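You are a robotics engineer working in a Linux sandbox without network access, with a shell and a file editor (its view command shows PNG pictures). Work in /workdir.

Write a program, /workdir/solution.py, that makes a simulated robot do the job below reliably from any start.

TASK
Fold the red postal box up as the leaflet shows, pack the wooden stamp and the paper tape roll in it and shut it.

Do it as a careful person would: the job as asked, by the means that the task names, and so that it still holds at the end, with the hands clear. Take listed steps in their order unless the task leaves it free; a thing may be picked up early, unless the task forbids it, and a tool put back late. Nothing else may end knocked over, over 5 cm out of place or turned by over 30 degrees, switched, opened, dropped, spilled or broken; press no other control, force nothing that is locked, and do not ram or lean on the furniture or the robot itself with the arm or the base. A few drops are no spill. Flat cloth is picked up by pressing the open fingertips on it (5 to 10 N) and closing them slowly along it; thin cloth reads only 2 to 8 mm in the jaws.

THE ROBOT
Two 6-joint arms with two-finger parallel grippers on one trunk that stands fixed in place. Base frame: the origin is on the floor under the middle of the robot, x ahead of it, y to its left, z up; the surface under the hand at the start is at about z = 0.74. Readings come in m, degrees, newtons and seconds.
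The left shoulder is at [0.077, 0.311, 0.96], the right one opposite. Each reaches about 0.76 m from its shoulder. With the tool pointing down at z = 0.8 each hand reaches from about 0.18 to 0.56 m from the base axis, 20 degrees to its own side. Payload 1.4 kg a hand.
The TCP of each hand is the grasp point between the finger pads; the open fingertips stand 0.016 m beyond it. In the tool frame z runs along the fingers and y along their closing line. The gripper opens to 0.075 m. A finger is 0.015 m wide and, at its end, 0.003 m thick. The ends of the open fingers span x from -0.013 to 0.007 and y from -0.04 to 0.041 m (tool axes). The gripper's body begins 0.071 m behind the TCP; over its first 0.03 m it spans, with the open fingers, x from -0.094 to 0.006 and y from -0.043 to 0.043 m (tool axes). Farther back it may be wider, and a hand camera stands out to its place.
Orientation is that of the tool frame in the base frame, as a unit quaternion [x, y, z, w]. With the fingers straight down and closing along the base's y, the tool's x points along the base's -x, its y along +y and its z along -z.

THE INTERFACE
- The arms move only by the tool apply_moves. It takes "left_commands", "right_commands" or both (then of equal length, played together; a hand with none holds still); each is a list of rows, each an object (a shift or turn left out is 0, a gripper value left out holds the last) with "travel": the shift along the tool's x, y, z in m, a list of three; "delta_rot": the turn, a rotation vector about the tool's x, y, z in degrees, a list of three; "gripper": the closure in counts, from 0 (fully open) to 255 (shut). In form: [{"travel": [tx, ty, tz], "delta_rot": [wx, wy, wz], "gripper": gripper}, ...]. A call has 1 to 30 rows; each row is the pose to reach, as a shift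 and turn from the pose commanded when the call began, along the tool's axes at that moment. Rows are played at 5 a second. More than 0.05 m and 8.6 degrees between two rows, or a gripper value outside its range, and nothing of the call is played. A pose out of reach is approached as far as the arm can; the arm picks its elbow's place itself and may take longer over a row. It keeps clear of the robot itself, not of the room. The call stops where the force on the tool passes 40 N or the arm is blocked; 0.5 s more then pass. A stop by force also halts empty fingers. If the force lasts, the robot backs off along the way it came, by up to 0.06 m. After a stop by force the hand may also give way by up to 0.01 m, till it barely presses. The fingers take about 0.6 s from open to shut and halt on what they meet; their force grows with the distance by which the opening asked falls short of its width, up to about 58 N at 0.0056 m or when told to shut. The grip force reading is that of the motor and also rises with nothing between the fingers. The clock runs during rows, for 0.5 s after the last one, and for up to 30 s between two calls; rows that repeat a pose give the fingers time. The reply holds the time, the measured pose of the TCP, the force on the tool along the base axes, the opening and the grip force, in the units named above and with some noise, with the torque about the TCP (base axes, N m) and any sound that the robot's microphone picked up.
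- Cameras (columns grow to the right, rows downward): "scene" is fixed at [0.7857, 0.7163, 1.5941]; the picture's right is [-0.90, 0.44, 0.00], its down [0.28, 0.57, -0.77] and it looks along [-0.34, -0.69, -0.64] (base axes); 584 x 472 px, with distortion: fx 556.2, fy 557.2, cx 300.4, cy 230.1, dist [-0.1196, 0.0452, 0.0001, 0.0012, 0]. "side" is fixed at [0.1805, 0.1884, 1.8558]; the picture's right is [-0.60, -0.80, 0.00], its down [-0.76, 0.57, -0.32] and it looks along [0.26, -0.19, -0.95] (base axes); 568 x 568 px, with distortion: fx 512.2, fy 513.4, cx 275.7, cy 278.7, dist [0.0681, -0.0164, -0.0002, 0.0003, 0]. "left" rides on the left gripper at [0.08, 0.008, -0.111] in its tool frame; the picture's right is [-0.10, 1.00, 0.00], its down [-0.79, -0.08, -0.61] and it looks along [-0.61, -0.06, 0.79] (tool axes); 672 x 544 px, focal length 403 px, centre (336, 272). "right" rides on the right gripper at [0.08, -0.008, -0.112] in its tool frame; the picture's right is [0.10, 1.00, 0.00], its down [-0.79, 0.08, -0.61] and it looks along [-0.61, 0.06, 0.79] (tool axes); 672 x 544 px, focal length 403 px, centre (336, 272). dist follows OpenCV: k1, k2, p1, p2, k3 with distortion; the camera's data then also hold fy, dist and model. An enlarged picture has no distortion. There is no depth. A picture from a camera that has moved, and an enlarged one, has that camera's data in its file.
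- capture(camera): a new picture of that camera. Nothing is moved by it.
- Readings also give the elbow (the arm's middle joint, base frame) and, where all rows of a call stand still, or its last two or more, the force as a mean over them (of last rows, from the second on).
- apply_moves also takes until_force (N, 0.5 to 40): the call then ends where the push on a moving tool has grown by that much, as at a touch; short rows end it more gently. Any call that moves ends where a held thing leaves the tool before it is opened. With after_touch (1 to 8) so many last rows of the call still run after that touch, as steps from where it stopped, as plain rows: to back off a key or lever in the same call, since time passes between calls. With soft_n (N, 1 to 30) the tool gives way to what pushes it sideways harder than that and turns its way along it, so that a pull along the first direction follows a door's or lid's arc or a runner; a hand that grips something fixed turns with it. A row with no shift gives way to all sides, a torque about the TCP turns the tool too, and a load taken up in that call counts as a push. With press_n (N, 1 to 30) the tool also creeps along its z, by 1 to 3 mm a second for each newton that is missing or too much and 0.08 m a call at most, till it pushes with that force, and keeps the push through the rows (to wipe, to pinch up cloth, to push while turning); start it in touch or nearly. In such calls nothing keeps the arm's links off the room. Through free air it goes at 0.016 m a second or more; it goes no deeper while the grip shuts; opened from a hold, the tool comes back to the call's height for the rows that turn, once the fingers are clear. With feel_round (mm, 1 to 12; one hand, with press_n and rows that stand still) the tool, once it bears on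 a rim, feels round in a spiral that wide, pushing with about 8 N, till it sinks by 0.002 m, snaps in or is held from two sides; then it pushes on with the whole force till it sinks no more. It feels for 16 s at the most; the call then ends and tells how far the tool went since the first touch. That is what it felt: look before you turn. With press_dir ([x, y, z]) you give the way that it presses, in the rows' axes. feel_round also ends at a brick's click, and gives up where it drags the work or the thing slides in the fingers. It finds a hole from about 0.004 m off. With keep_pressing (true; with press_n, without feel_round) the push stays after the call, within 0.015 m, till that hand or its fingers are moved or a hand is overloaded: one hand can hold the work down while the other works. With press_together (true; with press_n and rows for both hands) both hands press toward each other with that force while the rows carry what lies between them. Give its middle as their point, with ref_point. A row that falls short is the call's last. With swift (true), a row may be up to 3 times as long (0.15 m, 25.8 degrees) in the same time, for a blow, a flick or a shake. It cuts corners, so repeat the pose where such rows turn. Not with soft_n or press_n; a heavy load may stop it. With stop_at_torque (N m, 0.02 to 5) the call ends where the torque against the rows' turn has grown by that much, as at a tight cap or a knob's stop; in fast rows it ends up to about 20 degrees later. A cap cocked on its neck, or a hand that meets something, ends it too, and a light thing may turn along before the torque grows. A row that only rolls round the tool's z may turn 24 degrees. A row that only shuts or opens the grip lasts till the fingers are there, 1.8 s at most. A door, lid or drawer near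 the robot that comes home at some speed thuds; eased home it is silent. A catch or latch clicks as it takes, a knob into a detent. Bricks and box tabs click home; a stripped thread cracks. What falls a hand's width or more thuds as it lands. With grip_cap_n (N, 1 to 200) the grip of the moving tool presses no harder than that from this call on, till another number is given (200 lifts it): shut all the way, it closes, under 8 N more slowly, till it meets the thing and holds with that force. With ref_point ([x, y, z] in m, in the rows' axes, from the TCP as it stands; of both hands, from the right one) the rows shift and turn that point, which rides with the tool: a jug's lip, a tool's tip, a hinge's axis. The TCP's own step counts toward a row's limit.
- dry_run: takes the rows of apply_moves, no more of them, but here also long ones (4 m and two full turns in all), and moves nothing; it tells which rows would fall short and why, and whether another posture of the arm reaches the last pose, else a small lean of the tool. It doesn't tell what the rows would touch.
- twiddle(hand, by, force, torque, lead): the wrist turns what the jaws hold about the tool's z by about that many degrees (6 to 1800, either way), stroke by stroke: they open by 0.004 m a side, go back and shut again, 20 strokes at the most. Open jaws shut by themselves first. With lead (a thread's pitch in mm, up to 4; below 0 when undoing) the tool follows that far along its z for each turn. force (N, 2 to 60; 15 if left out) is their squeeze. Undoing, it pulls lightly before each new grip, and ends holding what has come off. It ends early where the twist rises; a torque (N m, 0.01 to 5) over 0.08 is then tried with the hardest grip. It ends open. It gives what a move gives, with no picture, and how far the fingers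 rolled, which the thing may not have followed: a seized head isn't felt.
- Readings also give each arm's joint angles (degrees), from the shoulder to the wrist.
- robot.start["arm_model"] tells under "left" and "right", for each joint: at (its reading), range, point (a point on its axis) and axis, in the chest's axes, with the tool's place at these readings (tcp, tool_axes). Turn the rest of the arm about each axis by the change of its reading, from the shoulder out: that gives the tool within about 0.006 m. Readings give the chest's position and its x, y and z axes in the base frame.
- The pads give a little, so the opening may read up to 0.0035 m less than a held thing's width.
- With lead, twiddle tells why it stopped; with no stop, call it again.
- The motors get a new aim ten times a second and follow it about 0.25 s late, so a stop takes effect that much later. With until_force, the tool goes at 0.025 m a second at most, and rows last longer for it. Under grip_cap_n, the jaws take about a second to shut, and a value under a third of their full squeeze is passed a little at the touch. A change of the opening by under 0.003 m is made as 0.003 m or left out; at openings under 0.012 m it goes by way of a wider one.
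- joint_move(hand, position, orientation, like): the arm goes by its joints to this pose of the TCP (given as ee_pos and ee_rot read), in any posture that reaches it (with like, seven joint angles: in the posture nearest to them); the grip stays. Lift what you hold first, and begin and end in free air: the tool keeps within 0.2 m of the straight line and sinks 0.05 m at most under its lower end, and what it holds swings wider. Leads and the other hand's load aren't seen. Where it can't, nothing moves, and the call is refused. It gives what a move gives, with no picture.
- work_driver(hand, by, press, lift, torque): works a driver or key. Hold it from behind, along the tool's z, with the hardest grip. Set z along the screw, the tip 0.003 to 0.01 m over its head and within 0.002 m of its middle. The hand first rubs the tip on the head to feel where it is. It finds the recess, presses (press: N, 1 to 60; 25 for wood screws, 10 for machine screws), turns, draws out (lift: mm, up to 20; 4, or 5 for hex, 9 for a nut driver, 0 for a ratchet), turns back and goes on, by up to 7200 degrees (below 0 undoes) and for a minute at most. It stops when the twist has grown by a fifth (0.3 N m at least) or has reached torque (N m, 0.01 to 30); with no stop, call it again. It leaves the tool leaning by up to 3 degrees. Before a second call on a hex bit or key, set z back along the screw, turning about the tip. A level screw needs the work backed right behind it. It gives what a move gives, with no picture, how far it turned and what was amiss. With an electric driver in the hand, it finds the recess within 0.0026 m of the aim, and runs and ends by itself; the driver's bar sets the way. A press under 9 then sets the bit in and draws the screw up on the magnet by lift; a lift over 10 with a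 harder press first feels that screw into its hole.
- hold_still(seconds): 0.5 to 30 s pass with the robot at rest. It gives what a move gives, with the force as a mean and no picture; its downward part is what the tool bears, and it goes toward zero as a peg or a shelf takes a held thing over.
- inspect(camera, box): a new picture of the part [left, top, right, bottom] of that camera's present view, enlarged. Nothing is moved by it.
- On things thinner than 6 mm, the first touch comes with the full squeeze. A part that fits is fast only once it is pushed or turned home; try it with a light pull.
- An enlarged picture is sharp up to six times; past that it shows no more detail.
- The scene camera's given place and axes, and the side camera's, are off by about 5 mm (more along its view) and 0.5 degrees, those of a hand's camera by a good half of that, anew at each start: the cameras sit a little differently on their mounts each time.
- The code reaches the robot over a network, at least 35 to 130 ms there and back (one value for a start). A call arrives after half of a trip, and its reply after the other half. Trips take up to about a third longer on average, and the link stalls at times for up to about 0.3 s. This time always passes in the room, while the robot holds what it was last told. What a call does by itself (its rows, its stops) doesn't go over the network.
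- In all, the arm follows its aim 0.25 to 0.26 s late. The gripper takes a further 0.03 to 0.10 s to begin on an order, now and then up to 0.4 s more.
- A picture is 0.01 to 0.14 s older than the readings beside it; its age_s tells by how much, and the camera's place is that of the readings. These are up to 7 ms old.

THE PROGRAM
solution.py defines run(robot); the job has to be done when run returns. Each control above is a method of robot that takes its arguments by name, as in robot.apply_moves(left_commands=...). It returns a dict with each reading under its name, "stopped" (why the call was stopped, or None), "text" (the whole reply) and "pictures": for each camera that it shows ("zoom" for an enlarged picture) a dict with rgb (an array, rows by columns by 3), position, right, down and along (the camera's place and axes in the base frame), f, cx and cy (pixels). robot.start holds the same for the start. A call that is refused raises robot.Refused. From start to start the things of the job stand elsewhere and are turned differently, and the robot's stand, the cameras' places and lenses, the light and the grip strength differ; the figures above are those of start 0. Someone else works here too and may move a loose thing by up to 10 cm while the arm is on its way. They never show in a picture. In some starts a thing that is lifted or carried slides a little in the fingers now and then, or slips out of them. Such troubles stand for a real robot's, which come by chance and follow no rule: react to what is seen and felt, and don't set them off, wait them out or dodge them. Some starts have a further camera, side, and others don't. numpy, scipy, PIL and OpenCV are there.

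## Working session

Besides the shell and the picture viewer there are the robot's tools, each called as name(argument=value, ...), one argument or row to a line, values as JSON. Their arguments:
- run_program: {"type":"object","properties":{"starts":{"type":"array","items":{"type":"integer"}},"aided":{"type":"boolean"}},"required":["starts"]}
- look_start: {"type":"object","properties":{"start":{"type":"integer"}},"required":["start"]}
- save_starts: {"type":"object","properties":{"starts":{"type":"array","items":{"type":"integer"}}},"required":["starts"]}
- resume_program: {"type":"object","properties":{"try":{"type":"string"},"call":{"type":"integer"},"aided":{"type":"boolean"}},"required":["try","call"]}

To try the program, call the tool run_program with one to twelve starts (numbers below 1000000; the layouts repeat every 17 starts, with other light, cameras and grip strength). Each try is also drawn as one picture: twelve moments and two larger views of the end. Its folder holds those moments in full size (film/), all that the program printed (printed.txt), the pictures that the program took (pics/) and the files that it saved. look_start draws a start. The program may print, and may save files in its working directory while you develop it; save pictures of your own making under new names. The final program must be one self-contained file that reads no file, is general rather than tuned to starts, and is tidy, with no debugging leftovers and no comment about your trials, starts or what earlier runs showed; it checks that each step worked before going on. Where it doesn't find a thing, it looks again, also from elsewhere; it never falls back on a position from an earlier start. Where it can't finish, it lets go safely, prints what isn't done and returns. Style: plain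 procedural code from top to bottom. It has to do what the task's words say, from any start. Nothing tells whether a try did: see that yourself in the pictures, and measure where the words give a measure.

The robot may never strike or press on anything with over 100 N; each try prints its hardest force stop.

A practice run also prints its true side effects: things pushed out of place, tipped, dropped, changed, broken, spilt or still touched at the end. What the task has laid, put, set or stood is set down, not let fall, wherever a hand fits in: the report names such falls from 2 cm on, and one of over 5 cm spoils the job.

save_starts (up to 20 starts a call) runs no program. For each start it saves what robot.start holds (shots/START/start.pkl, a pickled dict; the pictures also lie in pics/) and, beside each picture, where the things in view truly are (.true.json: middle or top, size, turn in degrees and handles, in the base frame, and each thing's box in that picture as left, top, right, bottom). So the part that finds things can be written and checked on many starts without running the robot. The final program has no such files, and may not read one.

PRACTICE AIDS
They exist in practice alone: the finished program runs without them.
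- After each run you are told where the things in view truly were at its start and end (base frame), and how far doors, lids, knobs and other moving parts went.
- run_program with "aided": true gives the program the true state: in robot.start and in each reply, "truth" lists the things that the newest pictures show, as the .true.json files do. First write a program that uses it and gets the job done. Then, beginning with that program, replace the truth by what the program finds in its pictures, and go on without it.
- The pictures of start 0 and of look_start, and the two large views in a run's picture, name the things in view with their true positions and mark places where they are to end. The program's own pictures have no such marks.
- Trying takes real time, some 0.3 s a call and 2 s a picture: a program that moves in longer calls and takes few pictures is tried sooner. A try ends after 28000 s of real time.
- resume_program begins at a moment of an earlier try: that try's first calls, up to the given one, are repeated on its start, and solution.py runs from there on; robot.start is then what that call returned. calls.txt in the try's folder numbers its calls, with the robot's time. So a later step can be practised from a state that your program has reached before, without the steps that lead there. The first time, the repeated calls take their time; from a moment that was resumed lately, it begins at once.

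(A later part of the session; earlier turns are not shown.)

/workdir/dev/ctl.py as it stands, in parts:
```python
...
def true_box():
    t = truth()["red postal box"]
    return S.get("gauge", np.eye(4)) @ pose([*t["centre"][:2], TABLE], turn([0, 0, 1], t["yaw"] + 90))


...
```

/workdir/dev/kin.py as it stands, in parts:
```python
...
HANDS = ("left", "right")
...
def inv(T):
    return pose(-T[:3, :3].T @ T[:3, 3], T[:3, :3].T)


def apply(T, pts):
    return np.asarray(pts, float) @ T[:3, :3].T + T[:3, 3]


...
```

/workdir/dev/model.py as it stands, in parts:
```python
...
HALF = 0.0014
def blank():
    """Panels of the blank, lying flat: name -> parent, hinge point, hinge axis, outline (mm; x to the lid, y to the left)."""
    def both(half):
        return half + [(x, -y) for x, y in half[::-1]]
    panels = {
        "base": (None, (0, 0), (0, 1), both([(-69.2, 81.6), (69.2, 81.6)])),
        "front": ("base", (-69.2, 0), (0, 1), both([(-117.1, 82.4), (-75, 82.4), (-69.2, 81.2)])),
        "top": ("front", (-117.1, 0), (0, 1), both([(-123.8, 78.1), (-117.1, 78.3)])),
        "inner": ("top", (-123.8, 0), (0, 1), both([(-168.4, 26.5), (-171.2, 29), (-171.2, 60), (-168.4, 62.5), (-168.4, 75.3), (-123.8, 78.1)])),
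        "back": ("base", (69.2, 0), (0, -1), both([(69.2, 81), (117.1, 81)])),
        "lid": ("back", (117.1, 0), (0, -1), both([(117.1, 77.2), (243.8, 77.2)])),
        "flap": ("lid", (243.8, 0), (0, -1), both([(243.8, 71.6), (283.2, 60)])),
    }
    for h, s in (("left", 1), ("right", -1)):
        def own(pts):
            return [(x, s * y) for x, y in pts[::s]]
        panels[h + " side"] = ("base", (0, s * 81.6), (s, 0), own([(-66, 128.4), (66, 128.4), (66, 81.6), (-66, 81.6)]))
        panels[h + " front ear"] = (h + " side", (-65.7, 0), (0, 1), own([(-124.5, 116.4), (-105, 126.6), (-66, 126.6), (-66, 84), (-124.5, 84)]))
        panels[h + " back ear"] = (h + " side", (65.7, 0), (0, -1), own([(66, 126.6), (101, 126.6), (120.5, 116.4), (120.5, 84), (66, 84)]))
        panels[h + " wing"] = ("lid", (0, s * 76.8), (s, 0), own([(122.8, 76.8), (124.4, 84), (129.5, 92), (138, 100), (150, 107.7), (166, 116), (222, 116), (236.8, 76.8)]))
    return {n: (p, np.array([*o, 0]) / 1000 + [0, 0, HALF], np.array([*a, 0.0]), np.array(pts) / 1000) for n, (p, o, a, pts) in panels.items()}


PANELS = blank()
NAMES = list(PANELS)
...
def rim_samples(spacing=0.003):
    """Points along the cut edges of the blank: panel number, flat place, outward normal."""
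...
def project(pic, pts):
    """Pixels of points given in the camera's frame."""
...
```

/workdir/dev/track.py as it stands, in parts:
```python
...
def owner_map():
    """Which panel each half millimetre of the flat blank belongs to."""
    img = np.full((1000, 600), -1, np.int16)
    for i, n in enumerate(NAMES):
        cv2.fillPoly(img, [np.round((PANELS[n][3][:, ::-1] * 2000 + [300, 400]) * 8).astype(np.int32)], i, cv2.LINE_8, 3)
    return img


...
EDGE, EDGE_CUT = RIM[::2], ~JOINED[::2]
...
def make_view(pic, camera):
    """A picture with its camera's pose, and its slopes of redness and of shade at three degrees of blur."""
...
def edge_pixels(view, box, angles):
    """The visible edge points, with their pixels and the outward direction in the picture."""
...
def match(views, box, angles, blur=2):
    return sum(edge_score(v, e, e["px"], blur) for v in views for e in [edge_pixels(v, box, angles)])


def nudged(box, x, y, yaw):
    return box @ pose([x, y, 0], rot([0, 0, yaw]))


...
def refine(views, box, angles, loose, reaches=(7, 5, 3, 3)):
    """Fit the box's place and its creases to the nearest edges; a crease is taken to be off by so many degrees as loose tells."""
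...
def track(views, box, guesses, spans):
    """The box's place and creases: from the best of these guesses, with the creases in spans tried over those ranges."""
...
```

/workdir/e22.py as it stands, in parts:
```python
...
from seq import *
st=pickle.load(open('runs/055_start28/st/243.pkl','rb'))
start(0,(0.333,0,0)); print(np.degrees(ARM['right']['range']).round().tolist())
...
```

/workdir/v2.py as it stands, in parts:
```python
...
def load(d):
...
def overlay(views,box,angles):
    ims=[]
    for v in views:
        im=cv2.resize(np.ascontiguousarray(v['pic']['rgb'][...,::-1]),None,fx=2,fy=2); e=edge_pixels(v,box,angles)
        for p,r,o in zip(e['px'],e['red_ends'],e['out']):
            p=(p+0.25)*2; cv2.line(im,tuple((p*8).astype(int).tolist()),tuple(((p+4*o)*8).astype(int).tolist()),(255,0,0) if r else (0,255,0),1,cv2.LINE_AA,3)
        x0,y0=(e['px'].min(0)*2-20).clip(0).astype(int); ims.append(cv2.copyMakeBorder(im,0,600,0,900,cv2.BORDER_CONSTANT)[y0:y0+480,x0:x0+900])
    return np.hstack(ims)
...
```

View /workdir/pics/a.png

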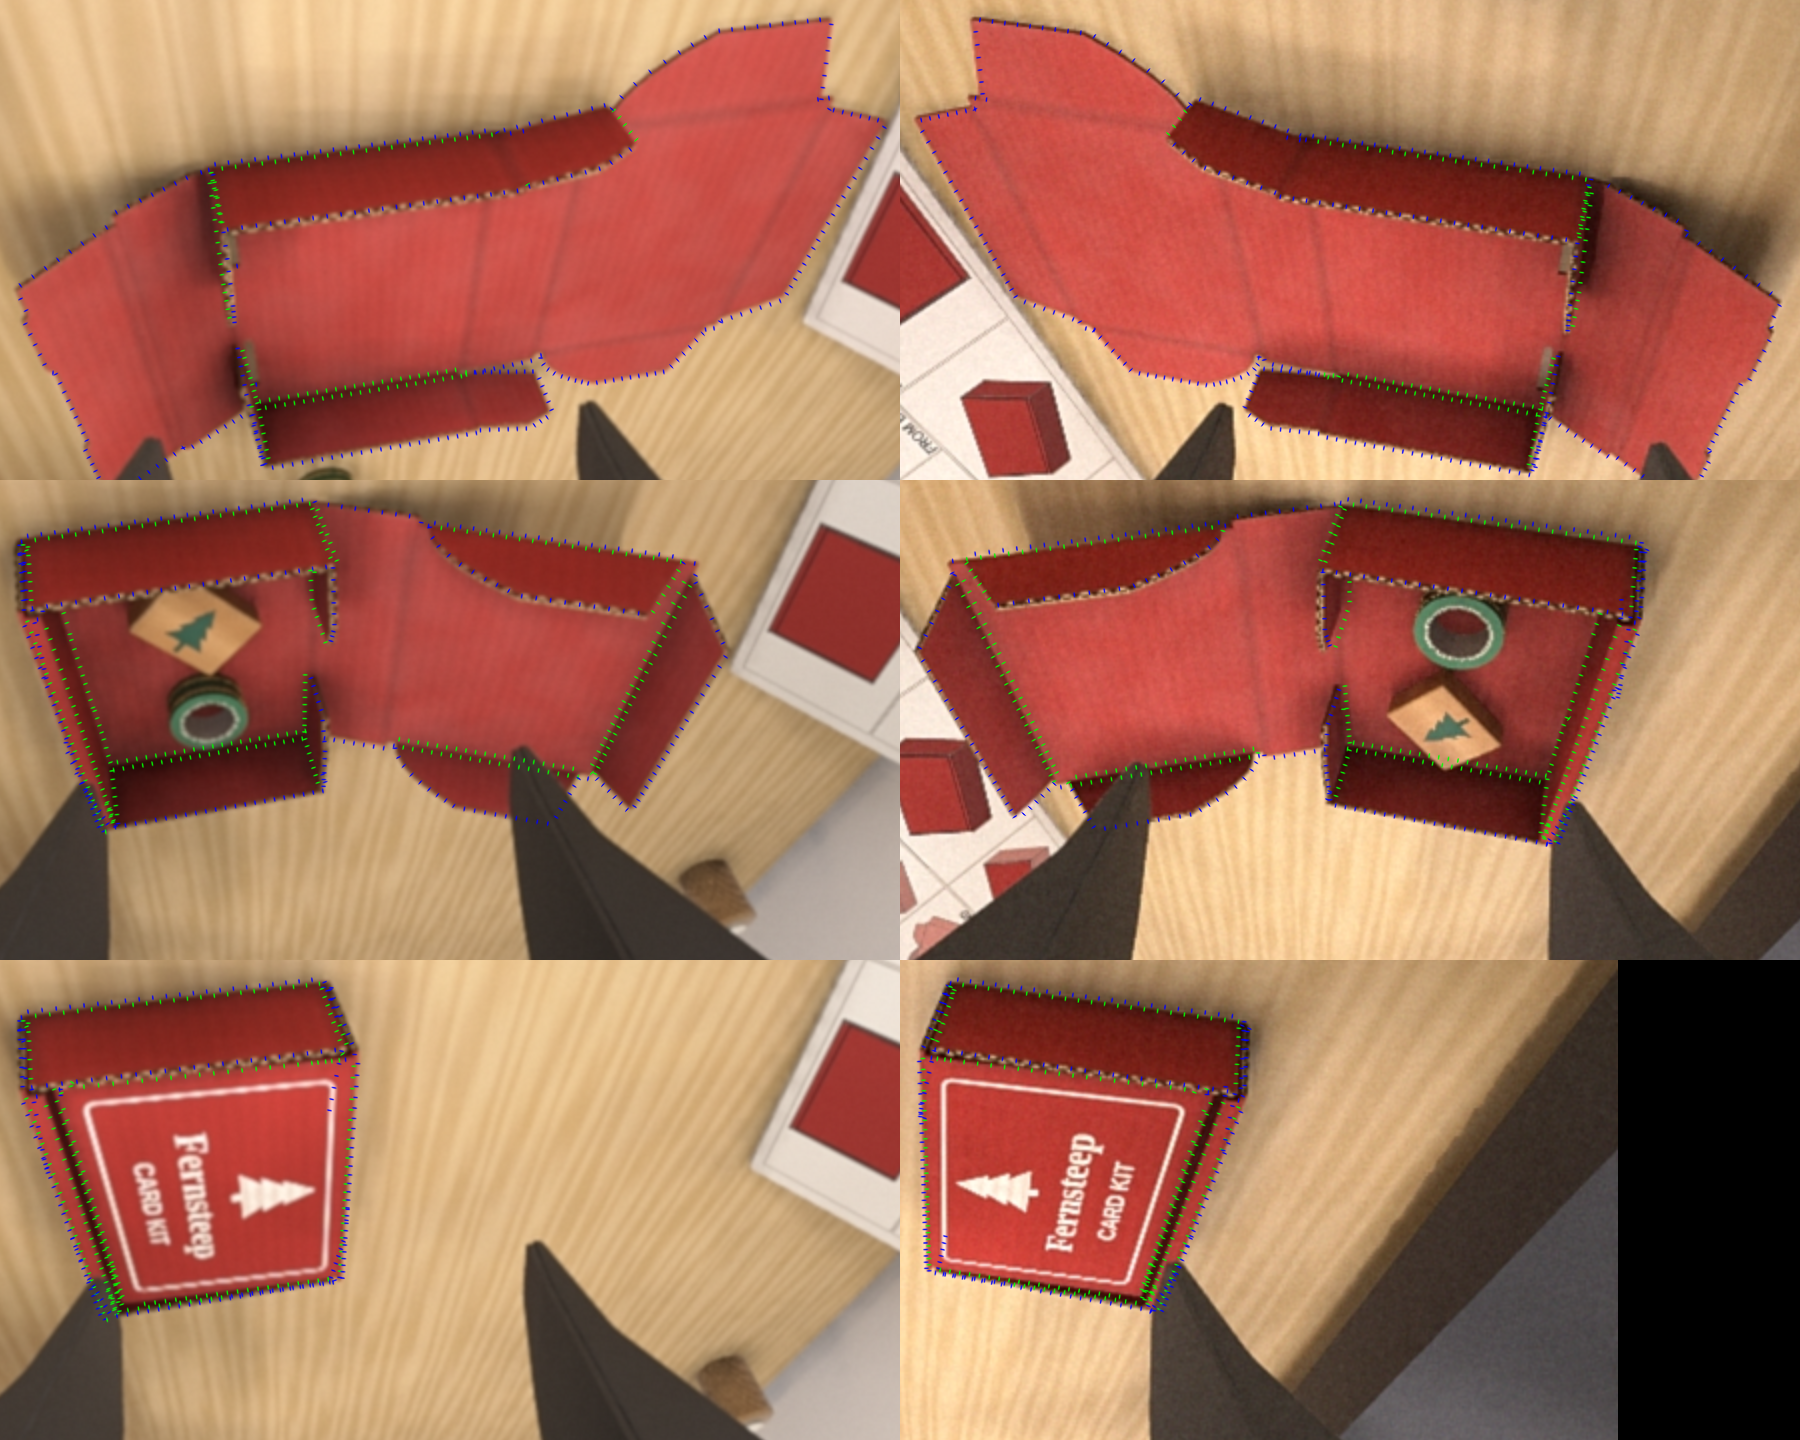

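```bash
cd /workdir; cat >> dev/track.py <<'E'
E
cat > v3.py <<'E'
from v2 import *
import collections
def hoped(name,L,prev):
    w=name.split()
    if w[0]=='side': return {w[1]+' side':86,w[1]+' front ear':-15,w[1]+' back ear':-15}
    if w[0]=='ear': return {f'{w[1]} front ear':86}
    if w[0]=='back_ear': return {f'{w[1]} back ear':84}
    if w[0]=='tip_front': return dict(front=30)
    if w[0]=='roll_over': return dict(front=88,top=90,inner=90)
    if w[0]=='tip_back': return dict(back=28)
    if w[0]=='shut': return dict(back=88,lid=94)
    if w[0]=='<lambda>':
        if prev.get('flap',0)<44: return dict(flap=62)
        return {'right wing':88} if prev.get('right wing',0)<83 else {'left wing':88}
    return {}
st=collections.defaultdict(list)
for d in sorted(sum((glob.glob(f'runs/{p}*') for p in sys.argv[1:]),[])):
    Ls=load(d)
    if not Ls: continue
    box,angles,prev=Ls[0][1]['box'],{n:0 for n in NAMES[1:]},{}
    for f,L in Ls[1:]:
        if L['name']=='<lambda> ' and '053' in d: break
        t=time.time(); views=[make_view(L['pics'][h],L['cams'][h]) for h in HANDS]
        hp=hoped(L['name'],L,prev); prev=L['angles']
        if 'carry' in L['name']: box=nudged(L['box'],*np.random.randn(3)*[0.004,0.004,0.03])
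        gs=[dict(angles,**hp)]+([dict(angles,**{n:(angles[n]+a)*k for n,a in hp.items()}) for k in (0.5,)]+[angles] if len(hp)>1 and 'side' not in L['name'] else [])
        box,angles,ok=track(views,box,gs,{n:(-30 if 'ear' in n else -3,120) for n in hp})
        D=inv(L['box'])@box; e=np.r_[D[:2,3]*1000,np.degrees(D[1,0])]; da={k:round(v-L['angles'].get(k,0)) for k,v in angles.items()}
        st[L['name']].append([*e,ok,time.time()-t]+[da[k] for k in hp][:3]+[0]*(3-len(hp)))
        if np.abs(e[:2]).max()>2.5 or abs(e[2])>1 or max(map(abs,da.values()))>9 or ok<0.8: print(f[5:],L['name'],e.round(1),{k:(v,round(L['angles'].get(k,0))) for k,v in da.items() if abs(v)>6},round(ok,2))
        if ok<0.7: break
for k,v in st.items(): v=np.array(v); print(f'{k:18}',len(v),np.median(v,0).round(2),(1.48*np.median(np.abs(v-np.median(v,0)),0)).round(1))
E
time python3 v3.py 055 | cut -c1-220
```

```text
055_start19/look_174.pkl roll_over right [3.4 0.3 0.4] {} 0.91
055_start19/look_211.pkl back_ear left [3.  0.2 0.1] {} 0.9
055_start19/look_223.pkl tip_back  [ 3.   0.6 -0.4] {} 0.89
055_start19/look_346.pkl shut  [-0.1  1.6 -0.8] {'flap': (-27, 85)} 0.88
055_start20/look_197.pkl roll_over right [1.9 0.1 0.5] {'top': (-28, 87), 'inner': (29, 92)} 0.92
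055_start20/look_208.pkl carry  [ 1.9 -0.7 -0. ] {'top': (-28, 87), 'inner': (28, 92)} 0.91
055_start20/look_221.pkl back_ear right [ 2.3 -0.5 -0.2] {'top': (-29, 87), 'inner': (28, 92)} 0.89
055_start20/look_234.pkl back_ear left [ 1.5 -0.8 -0.1] {'top': (-29, 87), 'inner': (28, 92)} 0.9
055_start20/look_246.pkl tip_back  [1.9 0.4 0.6] {'top': (-29, 87), 'inner': (27, 92)} 0.89
055_start20/look_265.pkl <lambda>  [-1.  -0.6  0.3] {'top': (-29, 87), 'inner': (27, 92)} 0.94
055_start20/look_276.pkl carry  [ 1.2 -0.6  0.4] {'top': (-29, 87), 'inner': (27, 92)} 0.92
055_start20/look_298.pkl <lambda>  [0.5 0.5 0.8] {'top': (-29, 87), 'inner': (27, 92)} 0.93
055_start20/look_320.pkl <lambda>  [ 0.4 -0.2  0.4] {'top': (-29, 87), 'inner': (26, 92)} 0.93
055_start20/look_336.pkl shift_thing left [0.3 1.9 0.6] {'top': (-29, 87), 'inner': (26, 92)} 0.95
055_start20/look_353.pkl shift_thing right [ 0.4 -1.1  0.4] {'top': (-29, 87), 'inner': (26, 92)} 0.94
055_start20/look_378.pkl shut  [ 0.5 -1.1 -0.2] {'top': (-30, 88), 'inner': (27, 91), 'flap': (-26, 85)} 0.89
055_start22/look_209.pkl carry  [ 2.3  1.6 -1. ] {} 0.93
055_start22/look_235.pkl back_ear left [ 2.6  1.  -0.9] {} 0.91
055_start22/look_247.pkl tip_back  [ 2.4  1.6 -1.1] {} 0.92
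055_start22/look_344.pkl shift_thing left [ 1.   2.6 -0.1] {} 0.94
055_start22/look_386.pkl shut  [ 0.1  1.7 -0.1] {'flap': (25, 21)} 0.81
055_start22/look_400.pkl carry  [ 0.2  1.4 -0.7] {'back': (52, 1), 'flap': (17, 30)} 0.46
055_start23/look_188.pkl roll_over right [ 3.7 -0.3 -0.4] {} 0.91
055_start23/look_199.pkl carry  [ 3.3  0.5 -0.3] {} 0.91
055_start23/look_212.pkl back_ear right [ 2.6 -0.2 -0.4] {} 0.92
055_start23/look_225.pkl back_ear left [ 3.   0.1 -0.4] {} 0.91
055_start23/look_312.pkl <lambda>  [ 1.  -0.7 -0.3] {'left wing': (-32, 84)} 0.94
055_start23/look_328.pkl shift_thing left [ 0.9  1.6 -0.1] {'left wing': (-31, 84)} 0.92
055_start23/look_345.pkl shift_thing right [ 0.2 -0.  -0.5] {'left wing': (-31, 84)} 0.92
055_start23/look_370.pkl shut  [ 0.9  0.7 -1. ] {'flap': (-27, 84), 'left wing': (-34, 88)} 0.83
055_start24/look_190.pkl roll_over right [ 1.9 -0.2  0.3] {'top': (28, 93), 'inner': (-27, 86)} 0.92
055_start24/look_201.pkl carry  [ 2.4 -0.3 -0.2] {'top': (31, 90), 'inner': (-30, 89)} 0.91
055_start24/look_214.pkl back_ear right [ 2.4  0.4 -0.2] {'top': (31, 90), 'inner': (-30, 89)} 0.91
055_start24/look_227.pkl back_ear left [ 1.3 -0.3 -0.1] {'top': (30, 90), 'inner': (-31, 89)} 0.91
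055_start24/look_239.pkl tip_back  [ 1.3 -0.1  0. ] {'top': (31, 89), 'inner': (-32, 90)} 0.93
055_start24/look_256.pkl <lambda>  [-0.2 -0.1  0.4] {'top': (30, 89), 'inner': (-32, 90)} 0.94
055_start24/look_280.pkl <lambda>  [0.  0.4 0.8] {'top': (30, 89), 'inner': (-32, 90)} 0.94
055_start24/look_303.pkl <lambda>  [ 0.4 -0.8  0.4] {'top': (30, 89), 'inner': (-32, 90)} 0.94
055_start24/look_319.pkl shift_thing left [-0.3  0.9  0.8] {'top': (30, 89), 'inner': (-32, 90)} 0.93
055_start24/look_336.pkl shift_thing right [-0.2 -2.   0.7] {'top': (30, 89), 'inner': (-32, 90)} 0.94
055_start24/look_361.pkl shut  [ 0.8 -0.6  0.6] {'top': (30, 89), 'inner': (-32, 90), 'flap': (25, 22)} 0.81
055_start24/look_372.pkl carry  [ 0.9 -1.1  0.2] {'top': (30, 89), 'inner': (-32, 90), 'back': (52, 0), 'flap': (15, 32)} 0.44
055_start25/look_213.pkl back_ear left [ 2.7 -0.5 -0.1] {'top': (7, 88)} 0.92
055_start25/look_347.pkl shut  [-0.2 -0.7 -0. ] {'inner': (-7, 91), 'flap': (-27, 84)} 0.88
055_start27/look_172.pkl tip_front  [ 2.6 -0.7  0.1] {} 0.95
055_start27/look_208.pkl roll_over right [ 2.6 -1.5 -0.5] {'top': (-30, 94), 'inner': (-36, 86)} 0.88
055_start27/look_219.pkl carry  [ 3.2  0.5 -0.1] {'top': (-26, 90), 'inner': (-40, 89)} 0.92
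055_start27/look_232.pkl back_ear right [ 3.  -0.1 -0. ] {'top': (-26, 90), 'inner': (-40, 89)} 0.93
055_start27/look_245.pkl back_ear left [ 4.3 -0.1  0. ] {'top': (-25, 90), 'inner': (-40, 89)} 0.91
055_start27/look_257.pkl tip_back  [ 3.  -0.7  0. ] {'top': (-24, 89), 'inner': (-40, 90)} 0.93
055_start27/look_292.pkl <lambda>  [1.4 0.4 0.1] {'top': (-23, 89), 'inner': (-40, 90), 'flap': (33, 8)} 0.89
055_start27/look_303.pkl carry  [ 2.8 -0.2 -0. ] {'top': (-23, 89), 'inner': (-40, 90), 'flap': (32, 8)} 0.88
055_start27/look_323.pkl <lambda>  [1.3 0.1 0. ] {'top': (-23, 89), 'inner': (-40, 90)} 0.95
055_start27/look_346.pkl <lambda>  [ 2.4  0.2 -0.1] {'top': (-23, 89), 'inner': (-40, 90)} 0.92
055_start27/look_369.pkl <lambda>  [ 1.6 -1.8 -0.8] {'top': (-22, 89), 'inner': (-40, 90)} 0.94
055_start27/look_380.pkl carry  [ 2.5 -0.3  0.2] {'top': (-22, 89), 'inner': (-40, 90)} 0.94
055_start27/look_396.pkl shift_thing left [2.1 1.1 0.3] {'top': (-22, 89), 'inner': (-40, 90)} 0.94
055_start27/look_413.pkl shift_thing right [ 1.7 -1.7 -0.1] {'top': (-22, 89), 'inner': (-40, 90)} 0.95
055_start27/look_439.pkl shut  [ 0.6 -0.  -0.8] {'top': (-22, 90), 'inner': (-40, 90), 'flap': (-27, 84)} 0.9
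055_start28/look_194.pkl roll_over right [ 2.9 -0.4  0.1] {'top': (-35, 92), 'inner': (36, 88)} 0.92
055_start28/look_205.pkl carry  [ 3.2 -0.1 -0.8] {'top': (-33, 90), 'inner': (33, 90)} 0.92
055_start28/look_218.pkl back_ear right [ 3.3  0.1 -0.8] {'top': (-34, 90), 'inner': (33, 90)} 0.92
055_start28/look_231.pkl back_ear left [ 3.2 -0.2 -0.7] {'top': (-34, 90), 'inner': (32, 90)} 0.9
055_start28/look_243.pkl tip_back  [ 2.4  1.  -0.5] {'top': (-34, 89), 'inner': (32, 90)} 0.92
055_start28/look_248.pkl <lambda>  [ 1.5  1.2 -0.4] {'top': (-34, 89), 'inner': (31, 90)} 0.92
055_start28/look_253.pkl <lambda>  [ 1.1  1.8 -0.4] {'top': (-34, 89), 'inner': (31, 90)} 0.92
side right         8 [-0.09  0.52 -0.    0.92  0.72  0.    0.5   1.  ] [0.5 0.2 0.  0.  0.1 0.  0.7 0. ]
side left          8 [0.06 0.18 0.01 0.99 0.78 1.   1.   1.  ] [0.7 0.3 0.1 0.  0.1 0.  0.  0. ]
ear right front    8 [ 0.79 -0.62 -0.1   0.97  0.29  1.    0.    0.  ] [0.4 0.2 0.1 0.  0.1 0.  0.  0. ]
ear left front     8 [0.94 0.6  0.18 0.96 0.28 1.   0.   0.  ] [0.9 0.7 0.1 0.  0.  0.  0.  0. ]
tip_front          8 [ 1.1   0.18 -0.29  0.95  0.26 -2.    0.    0.  ] [0.5 0.5 0.4 0.  0.  0.  0.  0. ]
roll_over right    8 [ 2.48 -0.26 -0.08  0.91  1.93 -2.   -1.    3.5 ] [ 0.9  0.7  0.6  0.   0.2  1.5 25.2 25.9]
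carry              18 [ 2.25 -0.05 -0.1   0.92  0.18  0.    0.    0.  ] [1.1 0.7 0.4 0.  0.  0.  0.  0. ]
back_ear right     8 [ 2.35 -0.   -0.15  0.92  0.27  2.5   0.    0.  ] [0.3 0.4 0.2 0.  0.  0.7 0.  0. ]
back_ear left      8 [ 2.85 -0.14 -0.12  0.91  0.28  3.    0.    0.  ] [0.4 0.4 0.3 0.  0.1 0.7 0.  0. ]
tip_back           8 [ 2.4   0.52 -0.11  0.92  0.28 -4.    0.    0.  ] [0.7 0.6 0.4 0.  0.  0.  0.  0. ]
<lambda>           24 [0.99 0.29 0.02 0.93 0.28 1.   0.   0.  ] [0.8 0.8 0.5 0.  0.  1.5 0.  0. ]
shift_thing left   7 [0.76 1.58 0.3  0.94 0.19 0.   0.   0.  ] [0.7 0.7 0.5 0.  0.  0.  0.  0. ]
shift_thing right  7 [ 0.35 -1.08 -0.05  0.93  0.19  0.    0.    0.  ] [0.8 1.4 0.6 0.  0.  0.  0.  0. ]
shut               7 [ 0.47 -0.04 -0.2   0.88  1.38  0.   -1.    0.  ] [0.6 1.1 0.8 0.  0.1 0.  1.5 0. ]
real	1m7.006s
user	1m7.501s
sys	0m0.559s
```

```bash
cd /workdir; cat > v4.py <<'E'
from v2 import *
ims=[]
for d,n in (('runs/055_start23','212'),('runs/055_start28','243')):
    L=dict(load(d))[f'{d}/look_{n}.pkl']; views=[make_view(L['pics'][h],L['cams'][h]) for h in HANDS]; row=[]
    print({k:round(v) for k,v in L['angles'].items()}, L['truth']['red postal box'])
    for v in views:
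        e=edge_pixels(v,L['box'],L['angles']); c=project(v['pic'],apply(v['to_cam']@L['box'],[-0.01,0,0.025])); x0,y0=(c-[100,85]).astype(int); k=4.5
        im=cv2.resize(np.ascontiguousarray(v['pic']['rgb'][y0:y0+170,x0:x0+200,::-1]),None,fx=k,fy=k,interpolation=cv2.INTER_CUBIC)
        for p,r,o in zip(e['px'],e['red_ends'],e['out']):
            p=(p-[x0,y0]+0.5)*k-0.5; cv2.circle(im,tuple((p*8).astype(int).tolist()),14,(255,0,0) if r else (0,255,0),-1,cv2.LINE_AA,3)
        row.append(im)
    ims.append(np.hstack(row))
cv2.imwrite('pics/a.png',np.vstack(ims))
E
python3 v4.py
```

```text
{'front': 89, 'top': 90, 'inner': 89, 'back': 0, 'lid': 0, 'left side': 89, 'left front ear': 90, 'left back ear': -13, 'left wing': 0, 'right side': 89, 'right front ear': 90, 'right back ear': 86, 'right wing': 0} {'name': 'red postal box', 'centre': [0.334, 0.004, 0.741], 'size': [0.163, 0.138, 0.003], 'yaw': -89.0, 'tilt': 0, 'foot_top_z': [0.74, 0.743]}
{'front': 89, 'top': 89, 'inner': 90, 'back': 28, 'lid': 0, 'left side': 89, 'left front ear': 90, 'left back ear': 88, 'left wing': 0, 'right side': 89, 'right front ear': 90, 'right back ear': 87, 'right wing': 0} {'name': 'red postal box', 'centre': [0.336, -0.004, 0.741], 'size': [0.163, 0.138, 0.003], 'yaw': -89.0, 'tilt': 0, 'foot_top_z': [0.74, 0.743]}
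```

View /workdir/pics/a.png

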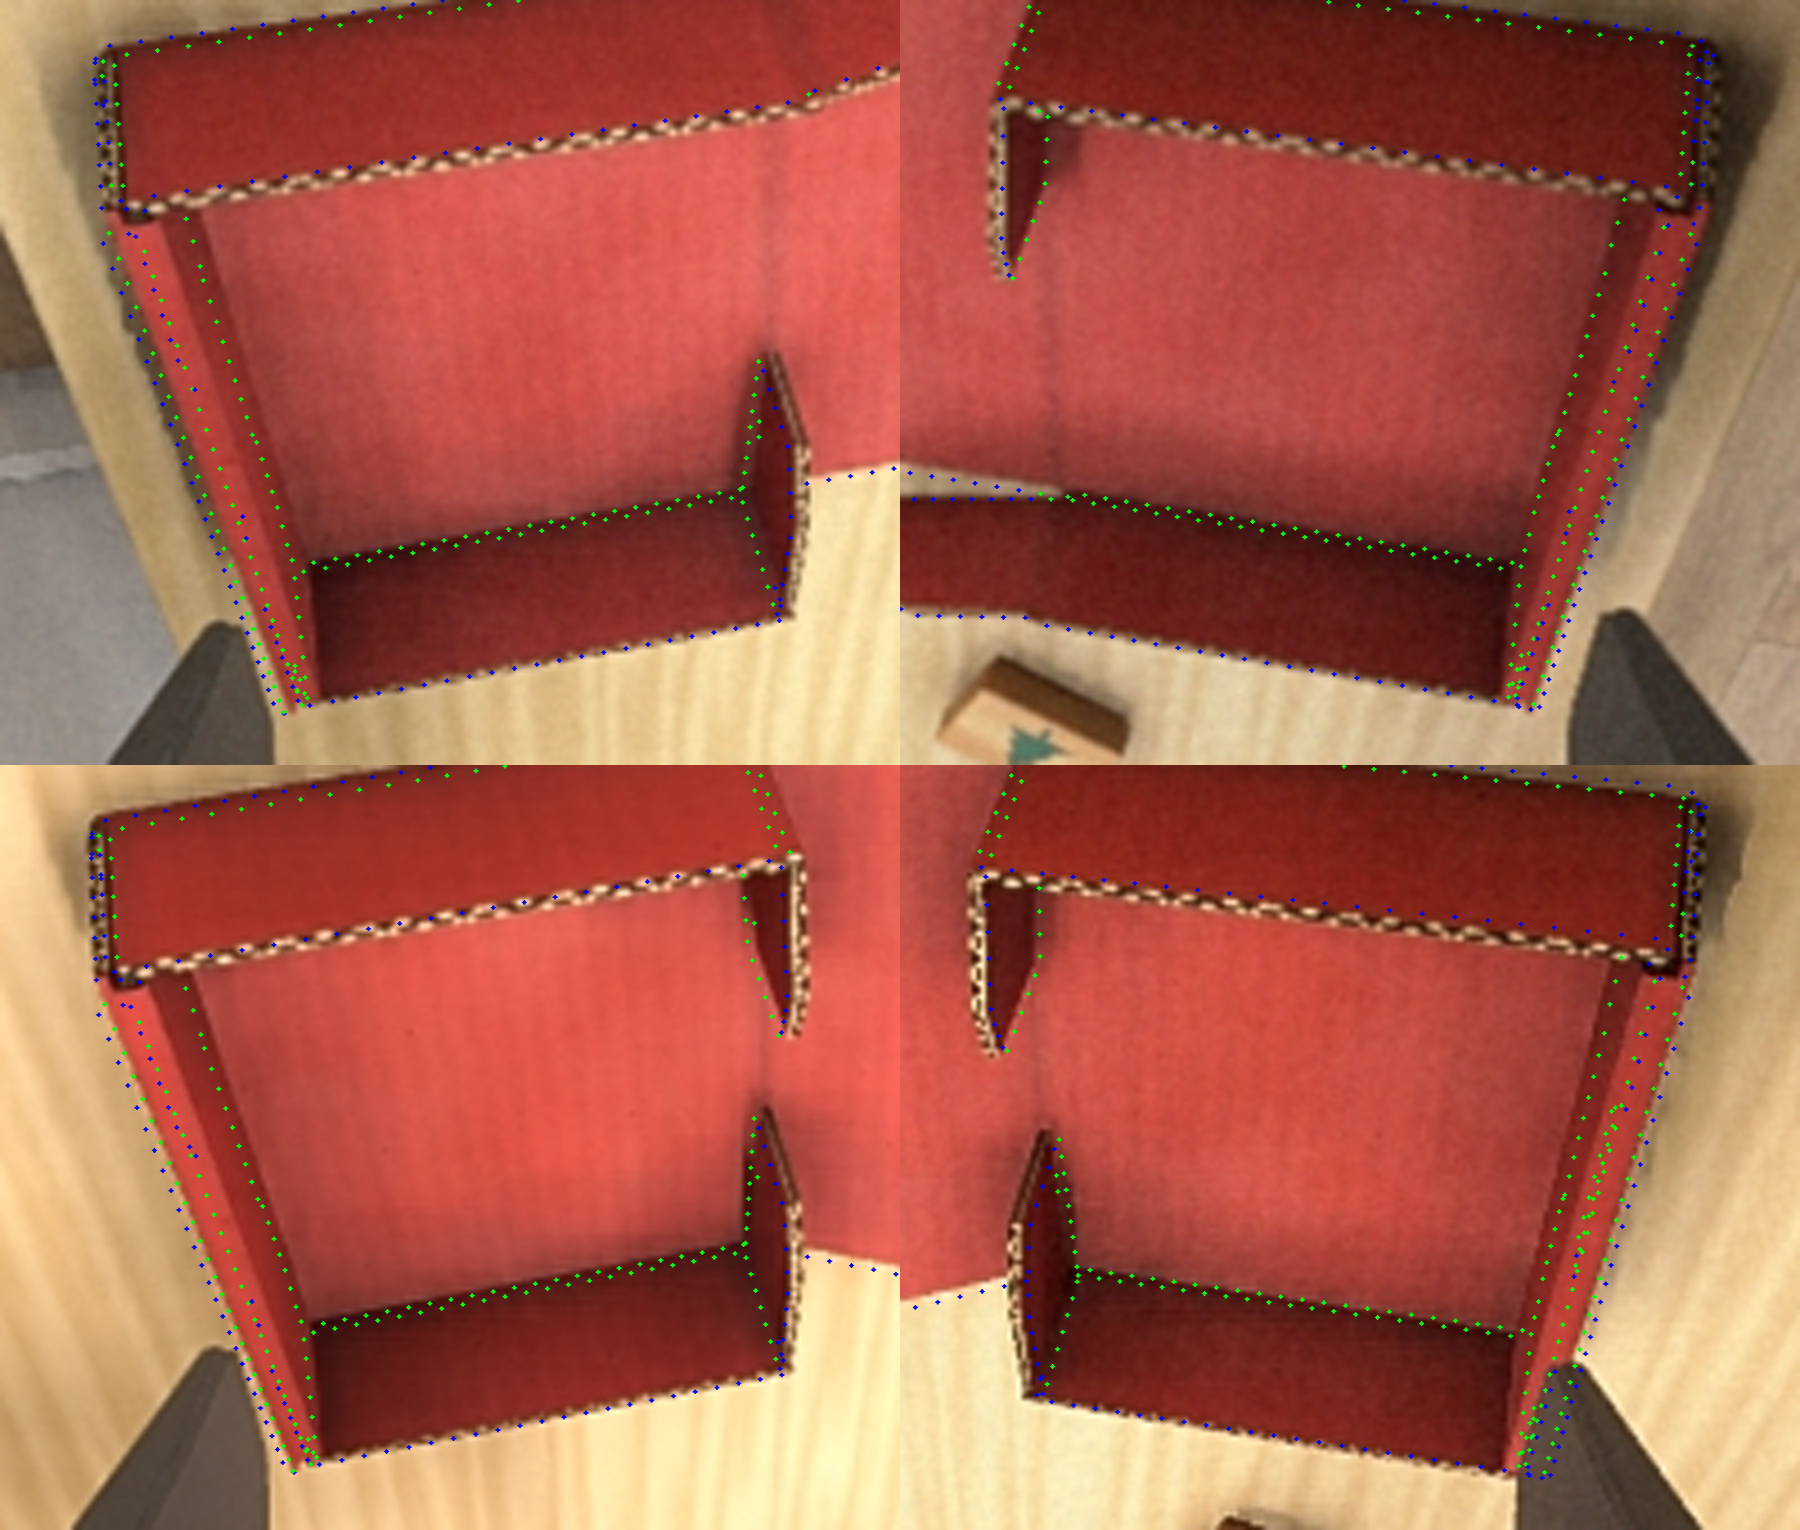

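```bash
cd /workdir; cat > v5.py <<'E'
from v2 import *
import model, track, inspect
src=inspect.getsource(model.blank)
P=dict(f0=69.2,f1=117.1,f2=123.8,b0=69.2,b1=117.1,b2=243.8,s=81.6,ef=65.7,eb=65.7,w=76.8,z=0.0)
def setp(p):
    t=src.replace('-69.2',str(-p['f0'])).replace('-117.1',str(-p['f1'])).replace('-123.8',str(-p['f2']))
    import re
    t=re.sub(r'(?<![-\d.])69\.2',str(p['b0']),t); t=re.sub(r'(?<![-\d.])117\.1',str(p['b1']),t); t=t.replace('243.8',str(p['b2'])).replace('81.6',str(p['s'])).replace('-65.7',str(-p['ef'])).replace('(65.7',f"({p['eb']}").replace('76.8',str(p['w']))
    t=t.replace('(-66, 126.6), (-66, 84)',f"({-p['ef']}, 126.6), ({-p['ef']}, 84)").replace('(-66, 128.4)',f"({-p['ef']}, 128.4)").replace('(-66, '+str(p['s']),f"({-p['ef']}, {p['s']}").replace('(66,',f"({p['eb']},").replace('[0, 0, HALF]',f"[0, 0, HALF+{p['z']}/1000]")
    g=dict(model.__dict__); exec(t,g); model.PANELS.update(g['blank']())
    R,J=model.rim_samples(); track.EDGE,track.EDGE_CUT=R[::2],~J[::2]; track.EDGE_PANEL=track.EDGE[:,0].astype(int); track.OWNER=owner_map()
D=[]
for d in sorted(glob.glob('runs/055*')):
    Ls=load(d); seen=set()
    for f,L in Ls:
        k=L['name']
        if k in ('ear left front','tip_front ','roll_over right','tip_back ','shift_thing left','shut ') and k not in seen:
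            seen.add(k); vs=[make_view(L['pics'][h],L['cams'][h]) for h in HANDS]
            for v in vs: v['slopes']={1:v['slopes'][1]}
            D.append([vs,L['box'],L['angles'],k,L['box']])
def total(fit=False):
    s=0; E={}
    for x in D:
        b,a=refine(x[0],x[1],x[2],{n:0.05 for n in NAMES},(4,3,3) if fit else (3,))
        if fit: x[1]=b; E.setdefault(x[3],[]).append((inv(x[4])@b)[:2,3]*1000)
        s+=match(x[0],b,x[2],1)
    if fit: print({k:np.mean(v,0).round(1).tolist() for k,v in E.items()})
    return s
setp(P); print(len(D),total(True))
for rnd in range(3):
    for k in P:
        ds=np.array([-1.5,-0.75,0,0.75,1.5]); sc=[]
        for d in ds: setp(dict(P,**{k:round(P[k]+d,2)})); sc.append(total())
        c=np.polyfit(ds,sc,2); P[k]=round(P[k]+float(np.clip(-c[1]/2/c[0],-1.2,1.2) if c[0]<0 else ds[np.argmax(sc)]/2),2)
    setp(P); print(P,total(True),flush=True)
E
time python3 v5.py
```

```text
{'ear left front': [0.5, 0.8], 'tip_front ': [0.5, 0.1], 'roll_over right': [0.4, -0.1], 'tip_back ': [1.6, 0.5], 'shift_thing left': [0.8, 1.6], 'shut ': [0.3, 0.2]}
46 9217.133079307965
{'ear left front': [0.3, 0.7], 'tip_front ': [0.2, 0.1], 'roll_over right': [-0.6, -0.1], 'tip_back ': [1.0, 0.5], 'shift_thing left': [0.6, 1.4], 'shut ': [-0.5, 0.2]}
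{'f0': 68.0, 'f1': 115.9, 'f2': 123.9, 'b0': 70.38, 'b1': 116.58, 'b2': 245.0, 's': 81.51, 'ef': 65.56, 'eb': 65.42, 'w': 76.5, 'z': -0.44} 9692.068459690521
{'ear left front': [0.2, 0.7], 'tip_front ': [0.1, 0.1], 'roll_over right': [-0.3, -0.1], 'tip_back ': [1.7, 0.5], 'shift_thing left': [0.9, 1.3], 'shut ': [-0.6, 0.1]}
{'f0': 68.48, 'f1': 115.73, 'f2': 124.22, 'b0': 71.19, 'b1': 116.86, 'b2': 244.99, 's': 81.54, 'ef': 65.25, 'eb': 64.22, 'w': 76.29, 'z': -0.57} 9737.066082917558
{'ear left front': [0.2, 0.7], 'tip_front ': [0.1, 0.1], 'roll_over right': [0.5, -0.1], 'tip_back ': [2.1, 0.5], 'shift_thing left': [1.3, 1.4], 'shut ': [-0.1, 0.0]}
{'f0': 69.51, 'f1': 115.79, 'f2': 124.6, 'b0': 71.39, 'b1': 116.55, 'b2': 244.75, 's': 81.55, 'ef': 65.41, 'eb': 64.56, 'w': 76.24, 'z': -0.65} 9661.558365756056
real	1m12.919s
user	1m11.:00s
sys	0m0.738s
```

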